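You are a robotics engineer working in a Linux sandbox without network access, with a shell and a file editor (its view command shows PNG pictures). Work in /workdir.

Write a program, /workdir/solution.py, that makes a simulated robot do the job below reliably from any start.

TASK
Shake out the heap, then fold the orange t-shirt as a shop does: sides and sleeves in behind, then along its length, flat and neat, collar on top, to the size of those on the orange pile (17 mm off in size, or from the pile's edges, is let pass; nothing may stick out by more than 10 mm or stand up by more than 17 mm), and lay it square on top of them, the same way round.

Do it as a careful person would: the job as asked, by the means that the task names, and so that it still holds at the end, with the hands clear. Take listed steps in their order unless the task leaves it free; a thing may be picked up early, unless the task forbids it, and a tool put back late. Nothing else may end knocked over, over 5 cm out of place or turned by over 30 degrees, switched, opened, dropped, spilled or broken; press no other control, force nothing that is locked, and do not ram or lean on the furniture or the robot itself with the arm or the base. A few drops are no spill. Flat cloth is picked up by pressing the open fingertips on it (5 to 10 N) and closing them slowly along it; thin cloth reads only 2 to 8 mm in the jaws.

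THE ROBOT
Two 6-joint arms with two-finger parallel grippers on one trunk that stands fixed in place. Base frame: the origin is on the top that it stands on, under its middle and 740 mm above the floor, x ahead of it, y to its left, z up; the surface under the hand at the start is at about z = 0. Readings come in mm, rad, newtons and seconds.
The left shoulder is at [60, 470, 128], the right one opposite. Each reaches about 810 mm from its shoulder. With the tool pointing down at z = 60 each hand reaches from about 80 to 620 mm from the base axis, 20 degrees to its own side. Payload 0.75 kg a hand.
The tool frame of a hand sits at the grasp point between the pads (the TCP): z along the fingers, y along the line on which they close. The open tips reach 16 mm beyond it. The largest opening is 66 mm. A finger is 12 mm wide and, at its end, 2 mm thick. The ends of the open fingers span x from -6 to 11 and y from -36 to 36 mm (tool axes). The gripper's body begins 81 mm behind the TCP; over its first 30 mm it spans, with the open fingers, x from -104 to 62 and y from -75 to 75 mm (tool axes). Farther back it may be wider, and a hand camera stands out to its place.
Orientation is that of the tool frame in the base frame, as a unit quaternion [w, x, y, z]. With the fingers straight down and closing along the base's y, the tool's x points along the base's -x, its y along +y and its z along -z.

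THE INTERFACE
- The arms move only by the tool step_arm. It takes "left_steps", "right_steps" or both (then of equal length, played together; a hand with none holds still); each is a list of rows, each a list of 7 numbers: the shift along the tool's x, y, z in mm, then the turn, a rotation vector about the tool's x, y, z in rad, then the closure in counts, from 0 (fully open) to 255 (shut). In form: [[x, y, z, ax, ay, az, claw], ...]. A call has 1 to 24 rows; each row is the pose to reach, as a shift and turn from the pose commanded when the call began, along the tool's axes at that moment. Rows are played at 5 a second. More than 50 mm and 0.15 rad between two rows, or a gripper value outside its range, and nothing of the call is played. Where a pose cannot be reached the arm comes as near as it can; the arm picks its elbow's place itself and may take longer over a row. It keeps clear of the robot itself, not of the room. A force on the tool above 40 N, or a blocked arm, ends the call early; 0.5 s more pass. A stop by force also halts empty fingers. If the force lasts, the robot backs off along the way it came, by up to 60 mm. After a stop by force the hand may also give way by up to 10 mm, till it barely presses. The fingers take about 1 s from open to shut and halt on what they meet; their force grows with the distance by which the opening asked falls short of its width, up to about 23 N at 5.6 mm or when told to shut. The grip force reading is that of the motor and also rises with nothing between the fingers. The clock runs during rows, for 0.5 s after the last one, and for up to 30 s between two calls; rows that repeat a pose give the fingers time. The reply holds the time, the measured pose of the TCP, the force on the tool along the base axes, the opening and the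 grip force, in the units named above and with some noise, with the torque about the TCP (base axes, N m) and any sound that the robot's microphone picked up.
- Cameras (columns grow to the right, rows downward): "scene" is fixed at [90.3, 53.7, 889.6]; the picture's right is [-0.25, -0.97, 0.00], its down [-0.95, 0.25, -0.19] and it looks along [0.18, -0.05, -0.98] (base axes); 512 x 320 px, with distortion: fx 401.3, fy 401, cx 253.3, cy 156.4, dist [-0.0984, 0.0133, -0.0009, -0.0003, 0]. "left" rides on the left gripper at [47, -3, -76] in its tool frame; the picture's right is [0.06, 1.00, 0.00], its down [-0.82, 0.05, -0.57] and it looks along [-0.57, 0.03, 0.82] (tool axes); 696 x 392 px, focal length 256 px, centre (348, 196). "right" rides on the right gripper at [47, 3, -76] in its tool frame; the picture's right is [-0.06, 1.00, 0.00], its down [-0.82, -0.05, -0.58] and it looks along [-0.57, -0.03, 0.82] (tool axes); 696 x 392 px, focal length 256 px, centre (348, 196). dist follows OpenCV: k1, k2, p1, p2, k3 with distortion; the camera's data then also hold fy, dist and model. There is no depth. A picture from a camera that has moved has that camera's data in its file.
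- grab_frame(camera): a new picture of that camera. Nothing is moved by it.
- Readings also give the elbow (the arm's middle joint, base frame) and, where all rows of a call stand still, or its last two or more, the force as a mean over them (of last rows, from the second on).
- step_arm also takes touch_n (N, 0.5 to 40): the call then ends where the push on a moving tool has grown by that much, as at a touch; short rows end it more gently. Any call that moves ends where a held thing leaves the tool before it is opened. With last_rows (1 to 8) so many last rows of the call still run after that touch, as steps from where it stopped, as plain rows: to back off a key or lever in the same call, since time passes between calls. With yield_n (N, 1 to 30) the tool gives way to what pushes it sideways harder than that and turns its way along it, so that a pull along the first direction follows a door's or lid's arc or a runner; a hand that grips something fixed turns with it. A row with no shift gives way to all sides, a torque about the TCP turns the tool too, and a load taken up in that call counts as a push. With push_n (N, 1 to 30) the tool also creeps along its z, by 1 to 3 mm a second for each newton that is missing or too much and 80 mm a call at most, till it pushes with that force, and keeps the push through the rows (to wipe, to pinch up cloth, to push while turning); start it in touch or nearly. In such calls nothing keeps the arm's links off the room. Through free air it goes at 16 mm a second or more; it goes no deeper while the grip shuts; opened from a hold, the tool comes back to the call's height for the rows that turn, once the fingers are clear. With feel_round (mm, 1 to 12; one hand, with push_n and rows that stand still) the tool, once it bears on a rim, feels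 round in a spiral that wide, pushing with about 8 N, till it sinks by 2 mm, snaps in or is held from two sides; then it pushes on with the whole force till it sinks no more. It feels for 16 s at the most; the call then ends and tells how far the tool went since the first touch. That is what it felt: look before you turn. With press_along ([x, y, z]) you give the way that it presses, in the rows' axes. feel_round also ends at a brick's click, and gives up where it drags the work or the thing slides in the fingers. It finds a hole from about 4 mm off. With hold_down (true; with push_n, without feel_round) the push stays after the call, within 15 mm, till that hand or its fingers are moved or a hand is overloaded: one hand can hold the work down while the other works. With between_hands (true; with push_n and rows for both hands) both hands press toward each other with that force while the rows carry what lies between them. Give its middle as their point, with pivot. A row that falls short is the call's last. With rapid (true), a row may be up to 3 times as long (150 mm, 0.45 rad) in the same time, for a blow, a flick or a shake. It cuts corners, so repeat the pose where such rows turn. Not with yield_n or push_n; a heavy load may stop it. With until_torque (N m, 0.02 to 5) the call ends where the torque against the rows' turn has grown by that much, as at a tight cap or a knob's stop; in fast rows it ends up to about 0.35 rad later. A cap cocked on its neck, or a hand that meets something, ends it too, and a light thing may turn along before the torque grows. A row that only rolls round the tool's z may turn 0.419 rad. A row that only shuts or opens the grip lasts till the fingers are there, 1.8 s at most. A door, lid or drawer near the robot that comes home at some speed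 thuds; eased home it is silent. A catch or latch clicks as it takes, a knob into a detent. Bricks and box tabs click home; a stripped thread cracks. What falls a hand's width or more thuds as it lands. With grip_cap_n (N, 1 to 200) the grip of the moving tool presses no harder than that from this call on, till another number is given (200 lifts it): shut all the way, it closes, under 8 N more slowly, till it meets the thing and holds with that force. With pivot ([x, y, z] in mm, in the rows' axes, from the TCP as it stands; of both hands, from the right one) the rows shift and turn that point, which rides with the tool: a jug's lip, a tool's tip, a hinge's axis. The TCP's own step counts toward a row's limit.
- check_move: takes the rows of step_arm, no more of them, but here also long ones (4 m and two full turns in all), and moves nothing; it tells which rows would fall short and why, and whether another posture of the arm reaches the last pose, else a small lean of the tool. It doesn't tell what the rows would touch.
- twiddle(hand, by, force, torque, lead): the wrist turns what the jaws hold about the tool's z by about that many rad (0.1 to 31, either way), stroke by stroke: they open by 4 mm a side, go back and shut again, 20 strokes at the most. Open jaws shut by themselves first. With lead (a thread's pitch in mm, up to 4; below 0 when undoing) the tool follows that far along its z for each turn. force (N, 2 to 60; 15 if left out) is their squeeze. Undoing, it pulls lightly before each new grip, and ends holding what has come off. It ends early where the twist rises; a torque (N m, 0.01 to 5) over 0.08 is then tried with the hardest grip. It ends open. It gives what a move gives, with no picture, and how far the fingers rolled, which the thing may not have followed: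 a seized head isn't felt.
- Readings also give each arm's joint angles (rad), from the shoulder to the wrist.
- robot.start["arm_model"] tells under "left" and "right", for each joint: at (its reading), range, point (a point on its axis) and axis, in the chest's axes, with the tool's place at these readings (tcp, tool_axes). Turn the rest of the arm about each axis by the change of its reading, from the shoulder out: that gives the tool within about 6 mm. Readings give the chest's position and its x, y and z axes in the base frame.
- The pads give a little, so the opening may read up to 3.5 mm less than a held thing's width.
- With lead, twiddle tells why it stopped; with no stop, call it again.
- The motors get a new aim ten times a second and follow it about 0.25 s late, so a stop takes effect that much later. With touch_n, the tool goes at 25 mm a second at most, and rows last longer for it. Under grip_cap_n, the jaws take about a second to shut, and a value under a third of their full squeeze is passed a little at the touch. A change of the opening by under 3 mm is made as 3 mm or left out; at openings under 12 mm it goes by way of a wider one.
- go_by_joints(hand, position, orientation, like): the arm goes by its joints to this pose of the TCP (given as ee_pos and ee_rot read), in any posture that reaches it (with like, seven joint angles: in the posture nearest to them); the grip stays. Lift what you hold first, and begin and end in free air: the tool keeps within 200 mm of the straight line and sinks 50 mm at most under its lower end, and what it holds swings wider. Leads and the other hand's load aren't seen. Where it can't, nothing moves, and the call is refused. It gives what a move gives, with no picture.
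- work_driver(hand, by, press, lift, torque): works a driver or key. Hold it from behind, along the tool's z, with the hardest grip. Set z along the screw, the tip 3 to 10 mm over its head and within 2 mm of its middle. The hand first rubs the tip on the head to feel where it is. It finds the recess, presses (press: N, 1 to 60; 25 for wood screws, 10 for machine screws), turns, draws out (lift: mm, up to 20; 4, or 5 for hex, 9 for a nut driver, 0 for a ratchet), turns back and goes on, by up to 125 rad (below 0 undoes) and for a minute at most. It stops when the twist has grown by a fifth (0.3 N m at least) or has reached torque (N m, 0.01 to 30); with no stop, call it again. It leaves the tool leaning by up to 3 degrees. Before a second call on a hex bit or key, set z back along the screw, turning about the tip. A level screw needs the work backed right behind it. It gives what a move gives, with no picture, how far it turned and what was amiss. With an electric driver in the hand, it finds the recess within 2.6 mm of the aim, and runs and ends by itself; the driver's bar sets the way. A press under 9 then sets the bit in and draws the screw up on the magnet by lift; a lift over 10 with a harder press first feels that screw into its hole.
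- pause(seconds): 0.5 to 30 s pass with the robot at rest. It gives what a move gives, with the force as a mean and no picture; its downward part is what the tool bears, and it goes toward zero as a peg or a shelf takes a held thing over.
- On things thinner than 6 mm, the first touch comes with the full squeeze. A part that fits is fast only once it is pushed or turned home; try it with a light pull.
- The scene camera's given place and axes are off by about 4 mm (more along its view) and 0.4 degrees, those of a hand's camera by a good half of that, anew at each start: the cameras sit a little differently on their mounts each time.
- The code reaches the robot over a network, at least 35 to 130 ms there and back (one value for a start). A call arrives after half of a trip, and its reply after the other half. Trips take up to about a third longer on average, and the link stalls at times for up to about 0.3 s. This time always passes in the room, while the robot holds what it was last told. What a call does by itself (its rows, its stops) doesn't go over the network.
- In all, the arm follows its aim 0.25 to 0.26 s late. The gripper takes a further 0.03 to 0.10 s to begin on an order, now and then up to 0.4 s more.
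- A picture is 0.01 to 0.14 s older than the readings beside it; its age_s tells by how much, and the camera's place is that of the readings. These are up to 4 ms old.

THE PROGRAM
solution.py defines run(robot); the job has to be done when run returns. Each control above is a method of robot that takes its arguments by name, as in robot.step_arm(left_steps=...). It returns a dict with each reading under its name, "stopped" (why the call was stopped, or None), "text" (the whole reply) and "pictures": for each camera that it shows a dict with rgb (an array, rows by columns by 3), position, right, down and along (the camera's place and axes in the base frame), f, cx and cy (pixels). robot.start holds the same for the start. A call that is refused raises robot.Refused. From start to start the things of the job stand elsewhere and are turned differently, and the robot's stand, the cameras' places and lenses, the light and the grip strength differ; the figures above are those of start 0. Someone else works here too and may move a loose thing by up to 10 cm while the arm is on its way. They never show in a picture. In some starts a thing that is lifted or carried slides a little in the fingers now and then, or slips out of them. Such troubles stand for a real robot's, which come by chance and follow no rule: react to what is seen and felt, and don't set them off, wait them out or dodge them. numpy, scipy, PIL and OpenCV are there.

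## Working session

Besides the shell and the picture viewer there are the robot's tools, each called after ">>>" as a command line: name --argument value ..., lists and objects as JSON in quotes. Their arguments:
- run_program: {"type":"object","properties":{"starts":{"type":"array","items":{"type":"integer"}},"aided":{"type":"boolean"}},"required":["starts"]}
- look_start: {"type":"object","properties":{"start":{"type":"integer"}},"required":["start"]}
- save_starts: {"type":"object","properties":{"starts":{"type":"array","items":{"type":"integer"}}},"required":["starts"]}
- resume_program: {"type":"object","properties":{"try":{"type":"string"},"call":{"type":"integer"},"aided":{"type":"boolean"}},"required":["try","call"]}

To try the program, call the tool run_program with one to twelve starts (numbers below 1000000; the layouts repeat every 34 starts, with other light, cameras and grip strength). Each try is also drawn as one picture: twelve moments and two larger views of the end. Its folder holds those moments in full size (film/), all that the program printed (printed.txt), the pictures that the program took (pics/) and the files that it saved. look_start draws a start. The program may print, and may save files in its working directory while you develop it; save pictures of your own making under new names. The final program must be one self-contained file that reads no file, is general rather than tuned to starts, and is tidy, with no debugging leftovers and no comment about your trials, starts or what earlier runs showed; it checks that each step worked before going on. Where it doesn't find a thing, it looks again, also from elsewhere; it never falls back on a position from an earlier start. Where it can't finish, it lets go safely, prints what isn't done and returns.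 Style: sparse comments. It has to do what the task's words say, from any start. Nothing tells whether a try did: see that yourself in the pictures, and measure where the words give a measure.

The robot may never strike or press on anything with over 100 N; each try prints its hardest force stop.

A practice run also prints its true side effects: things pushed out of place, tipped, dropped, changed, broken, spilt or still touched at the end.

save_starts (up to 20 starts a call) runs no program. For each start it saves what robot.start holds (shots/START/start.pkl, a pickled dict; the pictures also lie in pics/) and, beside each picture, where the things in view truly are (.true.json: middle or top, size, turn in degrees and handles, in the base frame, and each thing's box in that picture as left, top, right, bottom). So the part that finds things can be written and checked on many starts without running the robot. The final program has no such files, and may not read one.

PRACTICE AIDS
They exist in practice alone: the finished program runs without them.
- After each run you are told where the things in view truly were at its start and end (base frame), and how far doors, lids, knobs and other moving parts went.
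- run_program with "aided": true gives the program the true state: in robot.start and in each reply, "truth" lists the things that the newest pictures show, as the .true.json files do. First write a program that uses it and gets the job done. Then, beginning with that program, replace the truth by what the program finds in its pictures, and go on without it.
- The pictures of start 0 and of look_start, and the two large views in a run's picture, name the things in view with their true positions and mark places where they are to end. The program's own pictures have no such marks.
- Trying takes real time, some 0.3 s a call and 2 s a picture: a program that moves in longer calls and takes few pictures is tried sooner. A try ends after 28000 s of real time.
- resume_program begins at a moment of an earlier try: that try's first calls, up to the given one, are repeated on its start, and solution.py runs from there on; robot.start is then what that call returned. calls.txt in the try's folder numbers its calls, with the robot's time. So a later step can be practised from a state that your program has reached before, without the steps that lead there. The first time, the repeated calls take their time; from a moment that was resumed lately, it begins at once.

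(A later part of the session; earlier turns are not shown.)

View /workdir/view/a.png

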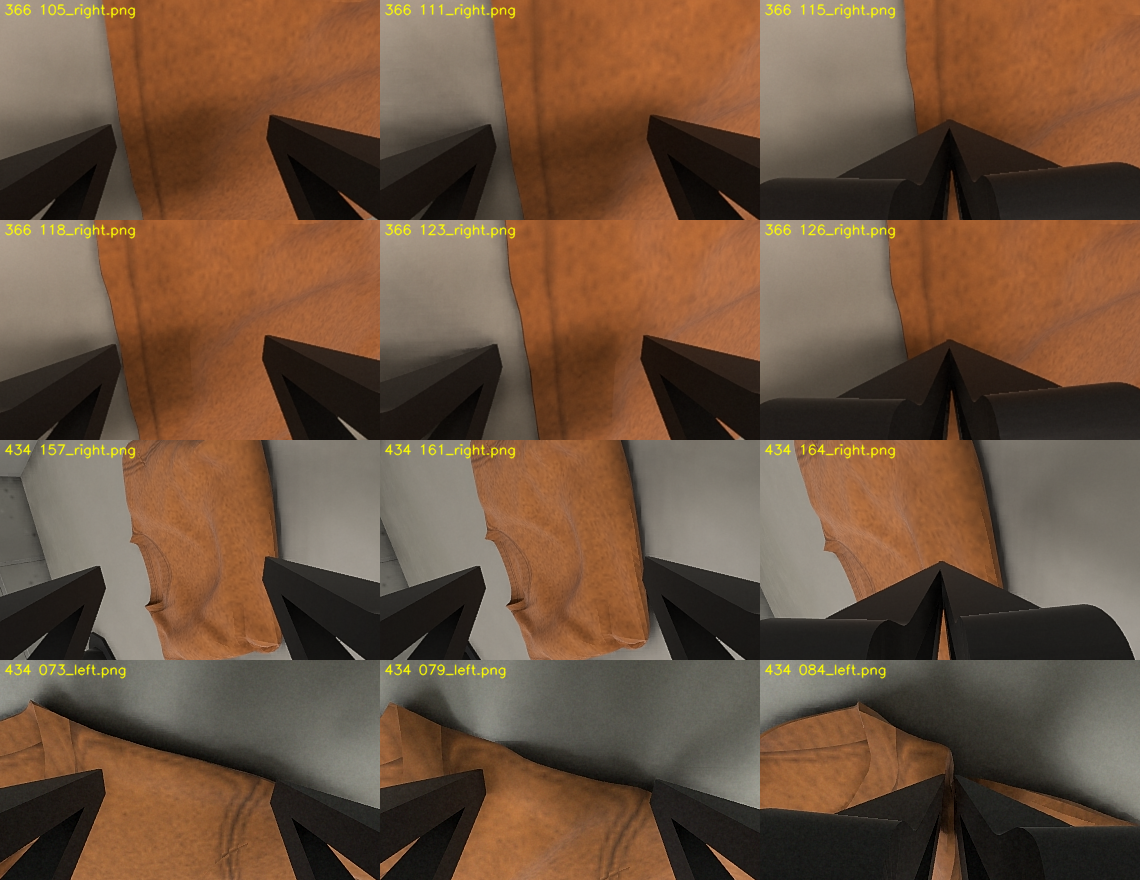

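```bash
cd /workdir; ls; ls src tools runs | head -100; cat src/base.py
```

```text
pics
runs
shots
solution.py
src
start0
tools
view
runs:
002_start1
004_start0
005_start0
005_start12
005_start3
006_start0
006_start11
006_start16
006_start17
006_start2
006_start26
006_start3
006_start9
007_start22
007_start7
008_start15
008_start32
009_start7
011_start128
011_start162
011_start196
011_start230
011_start264
011_start298
011_start332
011_start366
011_start400
011_start434
011_start60
011_start94
012_start128
012_start162
012_start196
012_start230
012_start264
012_start298
012_start332
012_start366
012_start400
012_start434
012_start60
012_start94

src:
base.py
dbg.py
exp1.py
exp2.py
exp3.py
exp4.py
exp5.py
exp6.py
grip.py
ids.py
moves.py
vision.py

tools:
brief.py
fake.py
fake2.py
geo.py
grid.py
kp.py
lagfit.py
lib.py
mkids.py
mont.py
pnp.py
seq.py
import math
import re
import time

import cv2
import numpy as np
from scipy.spatial.transform import Rotation

HANDS = ("left", "right")
SHOULDER = {"left": np.array([60.0, 470.0, 128.0]), "right": np.array([60.0, -470.0, 128.0])}
DOWN = np.diag([-1.0, 1.0, -1.0])
OPEN, SHUT = 0, 255
TIP = 16.0


def vec(*a):
    return np.array(a, float)


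def unit(v):
    return v / max(np.linalg.norm(v), 1e-9)


def wrap(a):
    return (a + math.pi) % (2 * math.pi) - math.pi


def heading(a):
    return vec(math.cos(a), math.sin(a))


def angle_of(v):
    return math.atan2(v[1], v[0])


def tool(yaw, pitch=0.0, roll=0.0):
    """Tool axes: facing `yaw`, fingers swung forward by `pitch` and to the left by `roll`."""
    return Rotation.from_euler("ZYX", [yaw, -pitch, roll]).as_matrix() @ DOWN


def azimuth(hand, p):
    return angle_of(np.asarray(p)[:2] - SHOULDER[hand][:2])


def joints(hand, p, R):
    """Wrist distance, shoulder, elbow, forearm roll, wrist bend and tool roll for a pose."""
    w = p - 200.0 * R[:, 2] - SHOULDER[hand]
    az, r, d = angle_of(w), math.hypot(w[0], w[1]), np.linalg.norm(w)
    c = min(d, 605.0)
    up = math.atan2(w[2], r) + math.acos(np.clip((306**2 + c * c - 300**2) / (2 * 306 * c), -1, 1))
    bend = math.pi - math.acos(np.clip((306**2 + 300**2 - c * c) / (2 * 306 * 300), -1, 1))
    M = Rotation.from_euler("ZY", [az, bend - up]).as_matrix().T @ R
    q5 = math.acos(np.clip(M[0, 2], -1, 1))
    q4 = math.atan2(M[1, 2], -M[2, 2])
    q6 = math.atan2(-M[0, 1], -M[0, 0])
    return d, math.pi / 2 - up - 0.196, bend + 0.196, q4, q5, q6


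def slack(hand, p, R):
    """Margin to the arm's limits, roughly in mm; below 0 the pose is out of reach."""
    d, q2, q3, q4, q5, q6 = joints(hand, p, R)
    return min(602 - d, d - 190, 300 * (1.21 - q2), 200 * (2.16 - q5), 200 * (q5 - 0.25),
               200 * (2.6 - abs(q4)), 200 * (2.9 - abs(q6)))


def give(hand, p):
    """How far the soft arm yields under a light press there, in mm."""
    return 20 * (np.linalg.norm(p[:2] - SHOULDER[hand][:2]) / 600) ** 2


class Pose:
    def __init__(self, p, R, grip):
        self.p, self.R, self.grip = np.array(p, float), np.array(R, float), grip

    def but(self, p=None, R=None, grip=None, by=(0, 0, 0)):
        return Pose((self.p if p is None else np.array(p, float)) + by, self.R if R is None else R,
                    self.grip if grip is None else grip)

    @property
    def tip(self):
        return self.p + TIP * self.R[:, 2]


def turn_between(a, b):
    return Rotation.from_matrix(a.T @ b).as_rotvec()


def blend(a, b, t):
    R = a.R @ Rotation.from_rotvec(t * turn_between(a.R, b.R)).as_matrix()
    return Pose(a.p + t * (b.p - a.p), R, a.grip + t * (b.grip - a.grip))


class Arms:
    """Base-frame motion on top of step_arm, keeping track of the commanded poses."""

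    def __init__(self, robot):
        self.robot, self.now = robot, robot.start
        self.cmd = {h: Pose(self.pos(h), self.rot(h), OPEN if self.opening(h) > 30 else SHUT) for h in HANDS}

    def pos(self, h):
        return np.array(self.now[h + "_ee_pos"], float)

    def rot(self, h):
        w, x, y, z = self.now[h + "_ee_rot"]
        return Rotation.from_quat([x, y, z, w]).as_matrix()

    def opening(self, h):
        return self.now[h + "_opening"]

    def rows(self, legs, step=45.0, turn=0.14):
        """Cuts legs ({hand: Pose}, optional "step" and least row count "n") into rows."""
        hands = [h for h in HANDS if any(h in leg for leg in legs)]
        at, out = {h: self.cmd[h] for h in hands}, []
        for leg in legs:
            to = {h: leg.get(h, at[h]) for h in hands}
            n = max([leg.get("n", 1)] + [math.ceil(max(
                np.linalg.norm(to[h].p - at[h].p) / leg.get("step", step),
                np.linalg.norm(turn_between(at[h].R, to[h].R)) / turn) - 1e-6) for h in hands])
            out += [{h: blend(at[h], to[h], (k + 1) / n) for h in hands} for k in range(n)]
            at = to
        return out

    def go(self, *legs, step=45.0, turn=0.14, **options):
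        rows = self.rows(legs, step, turn)
        rows = self.rows([{h: within_reach(h, P) for h, P in row.items()} for row in rows], step + 4, turn + 0.005)
        for k in range(0, len(rows), 24):
            if not self.play(rows[k:k + 24], **options):
                return False
        return True

    def play(self, rows, **options):
        steps = {}
        for h in rows[0]:
            c = self.cmd[h]
            steps[h + "_steps"] = [[*map(float, c.R.T @ (r[h].p - c.p)), *map(float, turn_between(c.R, r[h].R)),
                                    int(round(r[h].grip))] for r in rows]
        self.now = self.robot.step_arm(**steps, **options)
        stopped = self.now["stopped"]
        short = [int(k) for k in re.findall(r"out of reach[^\n]*?row (\d+)", self.now["text"])]
        for h in rows[0]:
            last = rows[min(short) - 1 if short else -1][h]
            if stopped or h + " hand out of reach" in self.now["text"]:
                last = last.but(p=self.pos(h), R=self.rot(h))
            elif "push_n" in options:
                last = last.but(p=(*last.p[:2], self.pos(h)[2] - 5 - give(h, last.p)))
            self.cmd[h] = last
        trace(self, rows, options)
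        return not (stopped or short)

    def picture(self, camera):
        return self.robot.grab_frame(camera=camera)["pictures"][camera]


def project(cam, P):
    P = np.asarray(P, float) - cam["position"]
    z = np.maximum(P @ cam["along"], 1e-3)
    x, y = P @ cam["right"] / z, P @ cam["down"] / z
    if cam.get("dist") is not None:
        k1, k2, p1, p2, k3 = cam["dist"]
        r2 = np.minimum(x * x + y * y, 2.0)
        g = 1 + r2 * (k1 + r2 * (k2 + r2 * k3))
        x, y = x * g + 2 * p1 * x * y + p2 * (r2 + 2 * x * x), y * g + p1 * (r2 + 2 * y * y) + 2 * p2 * x * y
    return np.stack([cam["f"] * x + cam["cx"], cam.get("fy", cam["f"]) * y + cam["cy"]], -1)


def rays(cam, uv):
    uv = np.asarray(uv, float).reshape(-1, 1, 2)
    K = np.array([[cam["f"], 0, cam["cx"]], [0, cam.get("fy", cam["f"]), cam["cy"]], [0, 0, 1]])
    dist = cam.get("dist")
    n = cv2.undistortPoints(uv, K, None if dist is None else np.array(dist, float)).reshape(-1, 2)
    return n[:, :1] * cam["right"] + n[:, 1:] * cam["down"] + cam["along"]


def on_plane(cam, uv, z):
    d = rays(cam, uv)
    return cam["position"] + d * ((z - cam["position"][2]) / np.minimum(d[:, 2], -1e-3))[:, None]
```

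```bash
cd /workdir; cat src/moves.py src/vision.py src/grip.py src/dbg.py; head -c 600 src/ids.py
```

```text
def counts(width):
    return 255 * (1 - width / 66)


def xyz(p, z):
    return vec(p[0], p[1], z)


def left_of(u):
    return vec(-u[1], u[0])


def swung(R, toward, angle):
    """The tool axes R with the fingers swung toward a level direction."""
    return Rotation.from_rotvec(angle * vec(toward[1], -toward[0], 0)).as_matrix() @ R


def aim(hand, tip, R, grip=SHUT, margin=20):
    """The pose with the fingertips at `tip`, leaning from R no more than the reach demands."""
    out, best = heading(azimuth(hand, tip)), None
    for lean in sorted(np.arange(-0.8, 1.5, 0.05), key=abs):
        Q = swung(R, out, lean)
        pose = Pose(tip - TIP * Q[:, 2], Q, grip)
        s = slack(hand, pose.p, Q)
        if s >= margin:
            return pose
        if best is None or s > best[0]:
            best = s, pose
    log("no reach", hand, np.round(tip), round(best[0]))
    return best[1]


def within_reach(hand, pose):
    return pose if slack(hand, pose.p, pose.R) > 3 else aim(hand, pose.tip, pose.R, pose.grip, 4)


def aim_flat(hand, at, yaw, width, pitch=0.0, give_yaw=0.4, z=0.0):
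    """A pinching pose with both open fingertips level."""
    options = []
    for dy in np.linspace(-give_yaw, give_yaw, 9):
        for b in np.arange(-0.6, 0.65, 0.1):
            R = tool(yaw + dy, b)
            pose = Pose(xyz(at, z) - TIP * R[:, 2], R, counts(width))
            s = min(slack(hand, pose.p, R), slack(hand, pose.p + (0, 0, 50), R))
            options.append((min(s, 14) - 14 * abs(dy) - 8 * abs(b - pitch), s, pose))
    _, s, pose = max(options, key=lambda o: o[0])
    if s < 5:
        log("no reach flat", hand, np.round(at), round(s))
    return pose


def yaw_of(R):
    return angle_of(R[:2, 1]) - math.pi / 2


def hover(A, poses, height=110):
    A.go({h: aim(h, xyz(P.tip, height), P.R, P.grip) for h, P in poses.items()},
         {h: P.but(by=(0, 0, 30)) for h, P in poses.items()},
         {h: P.but(by=(0, 0, 10 - 0.4 * give(h, P.p))) for h, P in poses.items()})


def press_and_close(A, hands, force=6, shift=None, rows=5):
    down = unit(sum(A.cmd[h].R.T @ vec(0, 0, -1) for h in hands))
    still = {h: A.cmd[h] for h in hands}
    shut = {h: A.cmd[h].but(grip=SHUT, by=(shift or {}).get(h, (0, 0, 0))) for h in hands}
    if not A.go({**still, "n": 5}, {**shut, "n": rows}, shut, push_n=force, press_along=list(map(float, down))):
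        A.go({**{h: A.cmd[h].but(grip=SHUT, by=(0, 0, -0.6 * give(h, A.cmd[h].p))) for h in hands}, "n": 3})


def lift_off(A, hands, height=25):
    A.go({h: A.cmd[h].but(p=xyz(A.cmd[h].p, A.pos(h)[2] + height)) for h in hands})
    for h in hands:
        A.cmd[h].p[2] = A.pos(h)[2] + 3 + 0.2 * give(h, A.cmd[h].p)
    return all(A.opening(h) > 1.3 for h in hands)


class View:
    """One picture read as a map of the table: +1 on orange cloth, -1 off it, 0 where hidden."""

    def __init__(self, cam, z=4.0):
        self.cam, self.z = cam, z
        rgb = cv2.GaussianBlur(cam["rgb"].astype(np.float32), (0, 0), 0.7) + 3
        warm = np.log(rgb[..., 0] / rgb[..., 2])
        bright = rgb.max(-1)
        lit = bright > 0.45 * np.percentile(bright, 85)
        plain = lit & (warm < 0.5)
        grey = np.median(warm[plain]) if plain.sum() > 500 else 0.1
        self.score = np.clip((warm - grey - 0.45) / 0.25, -1, 1)
        robot = ((bright < 0.36 * np.percentile(bright, 85)) & (self.score < 0.5)).astype(np.uint8)
        robot = cv2.morphologyEx(robot, cv2.MORPH_OPEN, np.ones((3, 3)))
        self.score[cv2.dilate(robot, np.ones((5, 5))) > 0] = 0
        self.rgb, self.grey = rgb, grey

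    def at(self, P):
        P = np.asarray(P, float)
        uv = project(self.cam, np.concatenate([P, np.full(P.shape[:-1] + (1,), self.z)], -1)).astype(np.float32)
        uv = uv.reshape(-1, P.shape[-2] if P.ndim > 1 else 1, 2)
        return cv2.remap(self.score, uv, None, cv2.INTER_LINEAR).reshape(P.shape[:-1])

    def rim(self, inside, out, far=120):
        """Where the cloth ends on the way from `inside` along `out`; None if that is not seen."""
        t = np.arange(0, far, 1.0)
        s = self.at(inside + t[:, None] * out)
        off = np.flatnonzero(np.convolve(s < -0.3, np.ones(6), "valid") == 6)
        on = np.flatnonzero(s[:off[0]] > 0.2) if len(off) else []
        if not len(on) or off[0] - on[-1] > 8:
            return None
        return inside + (on[-1] + off[0]) / 2 * out

    def edge(self, inside, out, half, far=120):
        """A straight piece of outline as (point, outward normal, scatter), sought across +-half."""
        along = left_of(out)
        found = [self.rim(inside + s * along, out, far) for s in np.linspace(-half, half, 21)]
        found = np.array([p - inside for p in found if p is not None]).reshape(-1, 2)
        if len(found) < 8:
            return None
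        s, d = found @ along, found @ out
        i, j = np.triu_indices(len(s), 3)
        slope = np.median((d[j] - d[i]) / (s[j] - s[i]))
        level = np.median(d - slope * s)
        return inside + level * out, unit(out - slope * along), np.percentile(abs(d - slope * s - level), 80)


def patch(centre, radius, res=2.0, turn=0.0):
    k = np.arange(-radius, radius + res / 2, res)
    u = heading(turn)
    return centre + k[:, None, None] * u + k[None, :, None] * left_of(u)


def shift_between(wide, close, centre, guess, reach=34, radius=70):
    """How far from its place in `wide` the outline round `centre` lies in `close`."""
    known = wide.at(patch(centre, radius))
    d2 = ((patch(centre, radius) - centre) ** 2).sum(-1)
    known = (known * np.exp(-d2 / (2 * 36.0**2))).astype(np.float32)
    shifts = patch(vec(0, 0), reach)
    best = None
    for turn in (0, -0.05, 0.05, -0.1, 0.1):
        seen = close.at(patch(centre + guess, radius + reach, turn=turn))
        fit = cv2.matchTemplate(seen, known, cv2.TM_CCORR) - cv2.matchTemplate(abs(seen), abs(known), cv2.TM_CCORR)
        fit = fit / abs(known).sum() - 2e-5 * (shifts**2).sum(-1) - 0.6 * turn**2
        k = np.unravel_index(fit.argmax(), fit.shape)
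        if best is None or fit[k] > best[0]:
            best = fit[k], guess + shifts[k][0] * heading(turn) + shifts[k][1] * left_of(heading(turn))
    return best[1], -best[0]


def turned(v, angle):
    return heading(angle_of(v) + angle) * np.linalg.norm(v)


def grip_axes(inward, facing, lean, pitch=0.0):
    """Jaws closing along `inward`, the fingers leaning that way; facing is +1 or -1."""
    return swung(tool(angle_of(inward) - facing * math.pi / 2, pitch), inward, lean)


def scoop_pose(hand, low_tip, inward, facing, lean, width):
    """Open jaws with the outer fingertip on the table at `low_tip`; gives (margin, pose)."""
    options = []
    for skew in (0, -0.12, 0.12, -0.24, 0.24):
        for pitch in np.arange(-0.7, 0.71, 0.1):
            R = grip_axes(turned(inward, skew), facing, lean, pitch)
            pose = Pose(xyz(low_tip, 0) + facing * width / 2 * R[:, 1] - TIP * R[:, 2], R, counts(width))
            s = min(slack(hand, pose.p + (*(25 * inward), -15), R), slack(hand, pose.p + (0, 0, 45), R))
            options.append((min(s, 22) - 30 * abs(skew) - 14 * abs(pitch), pose))
    return max(options, key=lambda o: o[0])


def tip_now(A, hand):
    return A.pos(hand) + TIP * A.rot(hand)[:, 2]


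def softness(hand, p):
    """How far the arm yields to an upward push there, in mm per N."""
    return 0.8 + 2.4 * (np.linalg.norm(p[:2] - SHOULDER[hand][:2]) / 600) ** 2


def descend(A, poses, height=30, over=100):
    A.go({h: aim(h, P.tip + (0, 0, over), P.R, P.grip) for h, P in poses.items()},
         {h: P.but(by=(0, 0, height + 20)) for h, P in poses.items()},
         {h: P.but(by=(0, 0, height)) for h, P in poses.items()})
    for h in poses:
        log("    resync", h, round(A.pos(h)[2] - 3 - A.cmd[h].p[2]))
        A.cmd[h].p[2] = A.pos(h)[2] - 3


def touch_down(A, poses, force):
    """Sets the fingertips on the table at these poses with about that force."""
    free = {h: np.clip(A.now[h + "_force"][2], 2, 5) for h in poses}
    aimed = {h: P.but(by=(*np.clip(A.cmd[h].p - A.pos(h), -6, 6)[:2], 0)) for h, P in poses.items()}
    A.go({h: P.but(by=(0, 0, 14)) for h, P in aimed.items()},
         {h: P.but(by=(0, 0, -6 - force * softness(h, P.p))) for h, P in aimed.items()}, step=16)
    for _ in range(2):
        lack = {h: force + free[h] - A.now[h + "_force"][2] for h in poses}
        if all(-3.5 < v < 1.5 for v in lack.values()):
            break
        A.go({h: A.cmd[h].but(by=(0, 0, -np.clip(lack[h] * softness(h, A.cmd[h].p), -6, 10))) for h in poses})


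def shut(A, ends, rows=6, first=0.0):
    """Shuts the jaws while the fingertips go to `ends` (shifts by hand)."""
    legs = [{h: A.cmd[h].but(by=(*(first * e[:2]), 0)) for h, e in ends.items()}] if first else []
    done = {h: A.cmd[h].but(grip=SHUT, by=e) for h, e in ends.items()}
    if not A.go(*legs, {**done, "n": rows}, {h: P.but(by=(0, 0, 1)) for h, P in done.items()}):
        A.go({**{h: A.cmd[h].but(grip=SHUT, by=(0, 0, -6)) for h in ends}, "n": 3})


def rise(A, hands, height):
    A.go({h: aim(h, xyz(A.cmd[h].tip, height), A.cmd[h].R, A.cmd[h].grip, 8) for h in hands})
    return [h for h in hands if A.opening(h) < 1.2]


def release(A, outward, width=26, back=32):
    """Opens the jaws, the lower finger staying where it is, and draws them out level."""
    opened = {}
    for h, d in outward.items():
        y = A.cmd[h].R[:, 1]
        opened[h] = A.cmd[h].but(grip=counts(width), by=xyz(3 * d, 0) + 0.4 * width * y[2] * y)
    clear = {h: opened[h].but(by=(*(back * d), 10)) for h, d in outward.items()}
    A.go({**opened, "n": 2}, {**clear, "n": 2},
         {h: aim(h, clear[h].tip + (*(15 * d), 90), clear[h].R, clear[h].grip) for h, d in outward.items()})


def settle(A, tips, tries=1):
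    """Brings the measured fingertips to these places."""
    for _ in range(tries):
        A.go({**{h: A.cmd[h].but(by=np.clip(p - tip_now(A, h), -30, 30)) for h, p in tips.items()}, "n": 2})


T0 = time.time()


def log(*a):
    with open("log.txt", "a") as f:
        print(*a, file=f)


def trace(arms, rows, options):
    n = arms.now
    s = f"[t={n['time']:.1f} r={time.time()-T0:.0f}] {len(rows)}r {options or ''}"
    for h in rows[0]:
        w = rows[-1][h].p
        s += f" | {h[0]} {np.round(w).astype(int).tolist()} e{np.round(arms.pos(h)-w).astype(int).tolist()} op {n[h+'_opening']} F{np.round(n[h+'_force']).astype(int).tolist()}"
    log(s.replace(", ", ","))
    for line in n["text"].split("\n"):
        if not line.startswith(("left_", "right_", "time", "chest", "left joints", "right joints")):
            log("    !", line)
    for t in n.get("truth") or []:
        if t["name"] == "orange t-shirt":
            log("    truth", str(np.array(t["own_corners"] + [t["neck"]]).astype(int).tolist()).replace(" ", ""), "open", t["lies_open"], "top", t["top_z"])
    import json
    rec = {k: v for k, v in n.items() if k not in ("pictures", "text")}
    rec["cmd"] = {h: [arms.cmd[h].p.tolist(), arms.cmd[h].R.tolist(), arms.cmd[h].grip] for h in HANDS}
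    rec["moved"] = list(rows[0])
    with open("data.jsonl", "a") as f:
        f.write(json.dumps(rec, default=lambda o: np.asarray(o).tolist()) + "\n")

IDS = {0: [90.3, 53.7, 889.6], 1: [0.8, -95.7, 1469.4], 2: [113.5, -49.3, 1088.0], 3: [24.8, 84.5, 843.1], 4: [35.1, -120.9, 885.6], 5: [21.0, 34.5, 939.3], 6: [-101.0, -100.5, 876.0], 7: [56.9, 26.6, 1136.6], 8: [94.4, 70.3, 978.4], 9: [-0.2, 84.3, 837.6], 10: [6.7, -6.1, 828.9], 11: [62.8, 43.7, 848.3], 12: [132.2, -3.5, 1132.3], 13: [21.3, 2.2, 935.2], 14: [305.3, 62.3, 881.5], 15: [-146.5, 3.5, 1084.7], 16: [-56.8, -53.7, 943.7], 17: [76.7, -98.6, 836.4], 18: [29.6, 138.4, 919.6], 19: [-11.3, -28.8, 866.7], 20: [14.4, -26.5, 1096.6], 21: [35.6, -143.6, 1097.7], 22: [-8.3, 128.5, 1095.2], 
```

```bash
cd /workdir; cat src/exp6.py
```

```text
PARK = {"left": Pose((330, 640, 260), tool(-0.3), OPEN), "right": Pose((330, -440, 260), tool(0.3), OPEN)}
PILE = [vec(36, -200), heading(-0.05)]
X, Y = vec(1, 0), vec(0, 1)
#         lean width force depth first
SCOOPS = [(0.15, 44, 4, 14, 0), (0.35, 44, 4, 14, 0), (0.6, 44, 3, 14, 0.8), (0.35, 60, 4, 16, 0),
          (0.6, 32, 3, 16, 0.9), (0.8, 40, 3, 16, 0.9), (0.5, 56, 6, 20, 0), (0.25, 34, 2, 14, 0.8)]


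def shirt(A):
    t = [t for t in A.now["truth"] if t["name"] == "orange t-shirt"]
    if not t:
        t = [t for t in A.robot.grab_frame(camera="scene")["truth"] if t["name"] == "orange t-shirt"]
    return np.array(t[0]["own_corners"] + [t[0]["neck"]], float)


def snap(A, tag, *cams):
    log("==", tag)
    view = View(A.picture("scene"))
    for cam in cams:
        A.picture(cam)
    for t in A.now["truth"]:
        if t["name"].startswith("folded") and t["centre"][2] > 30:
            PILE[:] = np.array(t["centre"][:2]), heading(math.radians(t["yaw"]) + math.pi / 2)
    return view


def locate(A, h, wide, p, n, edges):
    close = View(A.picture(h))
    if wide is not None and h not in edges:
        d, misfit = shift_between(wide, close, p, OFFSET[h])
        OFFSET[h] = d
        q = p + d
    else:
        q = edges.get(h, p + OFFSET[h])
    e = close.edge(q + 22 * n, -n, 10, 60)
    log("    align", h, np.round(q - p), "rim", e and round((e[0] - q) @ n, 1))
    return e[0] if e and abs((e[0] - q) @ n) < (8 if wide is not None and h not in edges else 30) else q


OFFSET = {h: vec(0, 0) for h in HANDS}
COUNT = [0]


def scoop(A, wide, sites, kinds, lift=40, tries=3):
    """sites: hand -> (edge point, inward, facing). Gives the edge points in the arm's own frame."""
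    todo, edges = list(sites), {}
    for k in range(tries):
        kind = {h: SCOOPS[kinds[k % len(kinds)] % len(SCOOPS)] if not isinstance(kinds[0], tuple) else kinds[k % len(kinds)] for h in todo}
        lean, width, force, depth, first = kind[todo[0]]

        def poses():
            out = {}
            for h in todo:
                p, n, f = sites[h]
                m, out[h] = scoop_pose(h, edges.get(h, p + OFFSET[h]) - 8 * n, n, f, lean, width)
                if m < 0:
                    log("no reach scoop", h, round(m))
            return out
        descend(A, poses(), 26, 90 if k == 0 else 50)
        for h in todo:
            edges[h] = locate(A, h, wide, *sites[h][:2], edges)
        touch_down(A, poses(), force)
        for h in todo:
            A.picture(h)
        ends = {h: xyz(sites[h][1] * np.clip((edges[h] - tip_now(A, h)[:2]) @ sites[h][1] + depth, -15, 25), -width / 2 * math.sin(lean)) for h in todo}
        shut(A, ends, 6, first)
        missed = rise(A, todo, lift)
        for h in todo:
            A.picture(h)
            log("SCOOP", h, kind[h], "op", A.opening(h), "shift", round(ends[h][:2] @ sites[h][1]))
        todo = missed
        if not todo:
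            return edges
    return None


def pinch(A, wide, sites, kind, lift=40):
    width, force, rows, roll = kind
    edges = {}

    def poses():
        out = {}
        for h, (p, n, f) in sites.items():
            P = aim_flat(h, edges.get(h, p + OFFSET[h]) + 15 * n, angle_of(n), width, 0.1, 0.2)
            out[h] = P.but(R=P.R @ Rotation.from_rotvec([roll, 0, 0]).as_matrix())
        return out
    descend(A, poses(), 26, 80)
    for h in sites:
        edges[h] = locate(A, h, wide, *sites[h][:2], {} if wide is not None else {h: sites[h][0] + OFFSET[h]})
    touch_down(A, poses(), force)
    for h in sites:
        A.picture(h)
    shut(A, {h: xyz(1.5 * sites[h][1], 0) for h in sites}, rows)
    missed = rise(A, list(sites), lift)
    for h in sites:
        A.picture(h)
        log("PINCH", h, kind, "op", A.opening(h))
    return None if missed else edges


def stretch(A, limit=415):
    for _ in range(6):
        u = unit((tip_now(A, "left") - tip_now(A, "right"))[:2])
        gap = np.linalg.norm((tip_now(A, "left") - tip_now(A, "right"))[:2])
        pull = (np.array(A.now["right_force"][:2]) - np.array(A.now["left_force"][:2])) @ u / 2
        log("    stretch", round(gap), round(np.linalg.norm((A.cmd["left"].tip - A.cmd["right"].tip)[:2])), round(pull, 1))
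        if (pull > 4.5 and _) or gap > limit:
            break
        k = 9 if gap < 350 else 5
        A.go({"left": A.cmd["left"].but(by=(*(k * u), 0)), "right": A.cmd["right"].but(by=(*(-k * u), 0))})
    return np.linalg.norm((A.cmd["left"].tip - A.cmd["right"].tip)[:2])


def run(robot):
    A = Arms(robot)
    sid = start_id(robot)
    k = [60, 94, 128, 162, 196, 230, 264, 298, 332, 366, 400, 434].index(sid)
    tilt = [0.75, 0.5, 0.75, 0.5, 0.25, 0.75, 0.5, 0.75, 0.5, 0.25, 0.75, 0.5][k]
    lay_tilt = [0, 0, 0.2, 0.2][k % 4]
    PINCHES = [(66, 6, 10, 0), (66, 10, 10, 0), (45, 6, 8, 0), (66, 3, 10, 0), (66, 15, 10, 0), (45, 10, 8, 0)]
    by_pinch = k % 3 == 2
    twist = [0, 0.4][(k // 2) % 2]
    low = [(120, 70, 34), (130, 88, 46)][(k // 3) % 2]
    log(sid, "tilt", tilt, lay_tilt, "pinch", by_pinch, "twist", twist, "low", low)
    truth = robot.start["truth"][0]
    c = np.array(truth["centre"][:2])
    th = angle_of(np.array(truth["neck"][:2]) - c)
    M = np.array([heading(th), heading(th + math.pi / 2)]).T
    P = {"right": aim_flat("right", c + M @ vec(78, -78), th + 2.4, 45, 0.3, 0.3),
         "left": aim_flat("left", c + M @ vec(-78, 70), th - 0.3, 45, 0.3, 0.3)}
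    descend(A, P, 30, 150)
    for h in HANDS:
        A.picture(h)
    touch_down(A, P, 5)
    shut(A, {h: vec(2, 0, 0) for h in HANDS}, 5)
    if rise(A, HANDS, 70):
        return log("missed cuffs")
    u = heading(0.35)

    def pair(c, sep, z, lean=0.0):
        return {h: aim(h, xyz(c + s * sep / 2 * left_of(u), z), swung(tool(0.35 - s * 1.5, 0.6), -u, lean))
                for h, s in (("left", 1), ("right", -1))}
    hem = vec(215, -47)
    top = pair(vec(300, 20), 460, 410)
    A.go(pair(vec(290, 130), 300, 260), pair(vec(300, 60), 380, 400), top)
    down = {h: top[h].but(by=(0, 0, -70)) for h in HANDS}
    A.go(down, top, down, top, top, step=140, turn=0.4, rapid=True)
    z1 = 160
    reach = math.sqrt(295**2 - z1**2)
    A.go(pair(hem - 15 * u, 460, 350), pair(hem - 5 * u, 460, 315), pair(hem + 0.55 * reach * u, 460, 0.4 * 300 + 0.6 * z1),
         pair(hem + reach * u, 460, z1))
    A.go({"right": A.cmd["right"].but(grip=OPEN, by=(0, -3, 3))}, {"right": aim("right", vec(380, -250, 240), tool(0.6), OPEN)})
    wide = snap(A, "S1 dropped")
    K = shirt(A)[:, :2]
    v = unit(K[1] - K[0])
    e = wide.edge(K[0] + 45 * v + 30 * left_of(v), -left_of(v), 30, 70)
    n = -e[1]
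    side = wide.rim(e[0] + 14 * n, left_of(n), 90)
    p = side - 14 * n - 16 * left_of(n)
    log("H0", K[0], "site", p.round(), n.round(2))
    A.go({"right": aim("right", vec(230, 0, 200), grip_axes(n, 1, 0.4), OPEN)})
    if not scoop(A, wide, {"right": (p, n, 1)}, [k, k + 3, k + 5], tries=4):
        return log("missed H")

    def hang(xh, yh, zh, xs, zs, lean=0.0, pitch=0.3, D=312):
        dy = math.sqrt(D**2 - (zs - zh)**2 - (xs - xh)**2)
        return {"right": aim("right", vec(xh, yh, zh), swung(grip_axes(Y, 1, 0.5 + pitch), X, lean), SHUT, 30),
                "left": aim("left", vec(xs, yh + dy, zs), swung(tool(-math.pi / 2, pitch), X, lean), SHUT, 30)}
    zh = 450 + 110 * min(tilt, 0.5)
    top = hang(340, -90, zh, 340, zh + 312 * math.sin(0.27 - tilt), 0, 0.5)
    A.go(hang(260, -45, 220, 380, 260, D=295), top)
    legs = [{h: top[h].but(by=(s * 50, 0, -10)) for h in HANDS} for s in (-1, 1, -1, 1)] + [top]
    down = {h: top[h].but(by=(0, 0, -90)) for h in HANDS}
    A.go(*legs, down, top, down, top, top, step=140, turn=0.4, rapid=True)
    snap(A, "hung by side")
    x0, cx, dz = 590, 320, 312 * math.sin(0.27 - lay_tilt)
    z0 = 425 + 150 * lay_tilt
    legs = [hang(x0, -45, z0, x0, z0 + dz, 0.5)]
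    for t in np.linspace(0.1, 1, 7):
        s = t ** 0.85
        legs.append(hang(x0 + (cx - 143 - x0) * s, -45, (z0 - 20) * (1 - t) + 14, x0 + (cx - 235 - x0) * s,
                         (z0 - 20 + dz) * (1 - t) + 14, 0.5 * (1 - t), 0.3 * (1 - t), 312 - 8 * t))
    A.go(*legs)
    release(A, {"right": -Y, "left": unit(vec(-0.5, 1))})
    A.go(PARK)
    wide = snap(A, "flat")
    K = shirt(A)[:, :2]

    def line_sites(wide, inside, u):
        a, b = wide.rim(inside, -u, 300), wide.rim(inside, u, 330)
        if a is None or b is None:
            log("rim unseen", a, b)
            K = shirt(A)[:, :2]
            a = inside + (((K[0] + K[1]) / 2 - inside) @ u) * u if a is None else a
            b = inside + ((K[4] - inside) @ u) * u if b is None else b
        log("line", a.round(), b.round(), round(np.linalg.norm(b - a)))
        return {"right": (a, u, 1), "left": (b, -u, -1)}

    def body_side(wide):
        K = shirt(A)[:, :2]
        v = unit(K[1] - K[0])
        e = wide.edge(K[1] + 110 * left_of(v) - 40 * v, v, 85, 90)
        log("far side", e)
        return e[0], e[1], left_of(e[1])
    q, v, u = body_side(wide)
    sites = line_sites(wide, q - (308 - 68) * v, u)
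    for j in range(2):
        got = pinch(A, wide if j == 0 else None, sites, PINCHES[(k + 3 * j + (k // 6) * j) % 6], 30)
        if got and j == 0:
            stretch(A)
        A.go({h: A.cmd[h].but(p=xyz(A.cmd[h].p, 22)) for h in HANDS}, {h: A.cmd[h].but(p=xyz(A.cmd[h].p, 24), grip=counts(40)) for h in HANDS},
             {h: A.cmd[h].but(p=xyz(A.cmd[h].p, 80), grip=counts(40)) for h in HANDS})
    A.go(PARK)
    wide = snap(A, "after lab")

    def take_line(wide, sites, first):
        if by_pinch:
            got = pinch(A, wide, sites, (66, 8, 10, 0))
            if got:
                return got, True
            A.go({h: A.cmd[h].but(p=xyz(A.cmd[h].p, 24)) for h in HANDS}, {h: A.cmd[h].but(p=xyz(A.cmd[h].p, 26), grip=counts(40)) for h in HANDS},
                 {h: A.cmd[h].but(p=xyz(A.cmd[h].p, 80), grip=counts(40)) for h in HANDS})
            wide = None
        return scoop(A, wide, sites, [first, first + 3, first + 5]), False

    def line_pose(ends, u, body, s, z, pinched, sw):
        out = {}
        for h, n, f in (("right", u, 1), ("left", -u, -1)):
            R = tool(angle_of(n), 0.3) if pinched else grip_axes(n, f, 0.7)
            out[h] = aim(h, xyz(ends[h] + (s[h] if isinstance(s, dict) else s) * body, z), swung(R, body, sw))
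        return out

    def lay_under(ends, u, body, pinched, *first):
        sw = 0.4 if pinched else twist
        A.go(*first, *[line_pose(ends, u, body, s, z, pinched, sw * (1 - s / 175)) for s, z in
                       ((175, 165), (135, low[0]), (90, low[1]), (45, low[2]), (12, 22))])
        err = {h: ends[h] - tip_now(A, h)[:2] for h in HANDS}
        settle(A, {h: xyz(tip_now(A, h)[:2] + (err[h] @ body - 2) * body, 7) for h in HANDS})
        snap(A, "laid under", "left", "right")
        release(A, {"right": -u, "left": u}, 34 if pinched else 26)
        A.go(PARK)
    q, v, u = body_side(wide)
    got, pinched = take_line(wide, line_sites(wide, q - 68 * v, u), k + 1)
    if not got:
        return log("missed line 1")
    D = stretch(A)
    xc = 345
    ends = {"right": vec(xc + 87, -35), "left": vec(xc + 87, -35 + D)}
    moved = lambda d: {h: e - d * Y for h, e in ends.items()}
    top = line_pose(moved(90), Y, -X, 170, 400, pinched, 0)
    A.go(top)
    down = {h: top[h].but(by=(0, 0, -70)) for h in HANDS}
    A.go(down, top, down, top, top, step=140, turn=0.4, rapid=True)
    snap(A, "hung by line")
    if min(A.opening(h) for h in HANDS) < 1.2:
        return log("slipped")
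    lay_under(ends, Y, -X, pinched, line_pose(moved(125), Y, -X, {"right": 290, "left": 345}, 365, pinched, 0),
              line_pose(moved(120), Y, -X, {"right": 285, "left": 340}, 325, pinched, 0), line_pose(moved(55), Y, -X, 260, 245, pinched, 0))
    wide = snap(A, "fold 1")
    e = wide.edge(vec(xc + 30, 150), X, 160, 120)
    log("fold edge", e)
    v, u = e[1], left_of(e[1])
    got, pinched = take_line(wide, line_sites(wide, e[0] - 181 * v, u), k + 2)
    if not got:
        return log("missed line 2")
    stretch(A)
    ends = {h: A.cmd[h].tip[:2] + ((got[h] - A.cmd[h].tip[:2]) @ v) * v for h in HANDS}
    lay_under(ends, u, v, pinched, line_pose(ends, u, v, 60, 110, pinched, 0), line_pose(ends, u, v, 130, 170, pinched, 0))
    wide = snap(A, "fold 2")
    A.go({"left": aim("left", vec(300, 200, 300), tool(0, -0.3), OPEN)})
    A.picture("left")
    A.go({"left": aim("left", vec(360, 200, 300), tool(0, -0.3), OPEN)})
    A.picture("left")
    mid = e[0] - 95 * v
    far, near = wide.edge(mid, v, 150, 150), wide.edge(mid, -v, 150, 150)
    v = unit(far[1] - near[1])
    u = left_of(v)
    mid = (far[0] + near[0]) / 2
    tops = [wide.rim(mid + s * v, u, 330) for s in range(-70, 71, 7)]
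    top = max((p - mid) @ u for p in tops if p is not None)
    hem = wide.edge(mid, -u, 70, 300)
    log("strip", round((far[0] - near[0]) @ v), round(top - (hem[0] - mid) @ u), far[2], near[2])
    mid = mid + (top - 219) * u
    a, b = wide.rim(mid, -v, 150), wide.rim(mid, v, 150)
    got = scoop(A, wide, {"right": (a, v, -1), "left": (b, -v, -1)}, [[(0.5, 56, 4, 18, 0), (0.7, 56, 3, 20, 0.8), (0.35, 60, 4, 18, 0)][(k + j) % 3] for j in range(3)])
    if not got:
        return log("missed middle")
    ends = {h: A.cmd[h].tip[:2] + (((got[h] - A.cmd[h].tip[:2]) @ u) - 225) * u + s * 3 * v for h, s in (("left", 1), ("right", -1))}

    def across(s, z, sw):
        return {h: aim(h, xyz(ends[h] + s * u, z), swung(grip_axes(n, -1, 0.7), u, sw)) for h, n in (("right", v), ("left", -v))}
    A.go(across(225, 255, 0))
    snap(A, "hung by middle")
    A.go(across(235, 225, 0), across(190, 175, 0), across(120, 105, twist / 2), across(50, 48, twist), across(8, 26, twist))
    settle(A, {h: xyz(ends[h], 12) for h in HANDS})
    snap(A, "middle down", "left", "right")
    release(A, {"right": -v, "left": v}, 34)
    A.go(PARK)
    wide = snap(A, "stack")
    A.go({"left": aim("left", vec(300, 80, 260), tool(0, -0.3), OPEN)})
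    A.picture("left")
    A.go({"left": aim("left", vec(360, 80, 260), tool(0, -0.3), OPEN)})
    A.picture("left")
    A.go({"left": PARK["left"]})
    mid = (ends["left"] + ends["right"]) / 2 + 100 * u
    fold = wide.edge(mid, -u, 60, 170)
    u = -fold[1]
    v = -left_of(u)
    far, near = wide.edge(fold[0] + 90 * u, v, 60, 150), wide.edge(fold[0] + 90 * u, -v, 60, 150)
    tops = [wide.rim(fold[0] + 100 * u + s * v, u, 200) for s in range(-70, 71, 7)]
    log("stack", round((far[0] - near[0]) @ v), round(max((p - fold[0]) @ u for p in tops if p is not None)))
    p = (far[0] + near[0]) / 2 - 90 * u
    depth = [20, 35, 50][k % 3]
    got = scoop(A, wide, {"right": (p, u, -1)}, [(0.75, 62, 3, depth, 0.6)])
    if not got:
        return log("missed stack")
    pile, d = PILE
    held = (tip_now(A, "right")[:2] - got["right"]) @ u
    log("pile", pile, d, "held", held)
    A.go({"right": aim("right", xyz(p + 90 * u, 170), grip_axes(u, -1, 0.4))}, {"right": aim("right", xyz(p + 60 * u, 300), grip_axes(u, -1, 0))})
    snap(A, "stack hung")
    end = pile - (114 - held) * d
    A.go({"right": aim("right", xyz(end + 235 * d, 300), grip_axes(d, -1, 0))},
         *[{"right": aim("right", xyz(end + s * d, z), grip_axes(d, -1, 0.8 * (1 - s / 235)))} for s, z in ((235, 265), (190, 220), (120, 155), (50, 98), (10, 76))])
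    settle(A, {"right": xyz(end, 62)})
    snap(A, "on pile")
    release(A, {"right": -d}, 36, held + 22)
    A.go({"right": aim("right", xyz(pile - 20 * d, 300), tool(math.pi / 2, -0.3), OPEN)})
    A.picture("right")
    A.go({"right": aim("right", xyz(pile + 40 * d, 300), tool(math.pi / 2, -0.3), OPEN)})
    A.picture("right")
    A.go(PARK)
    snap(A, "end")
```

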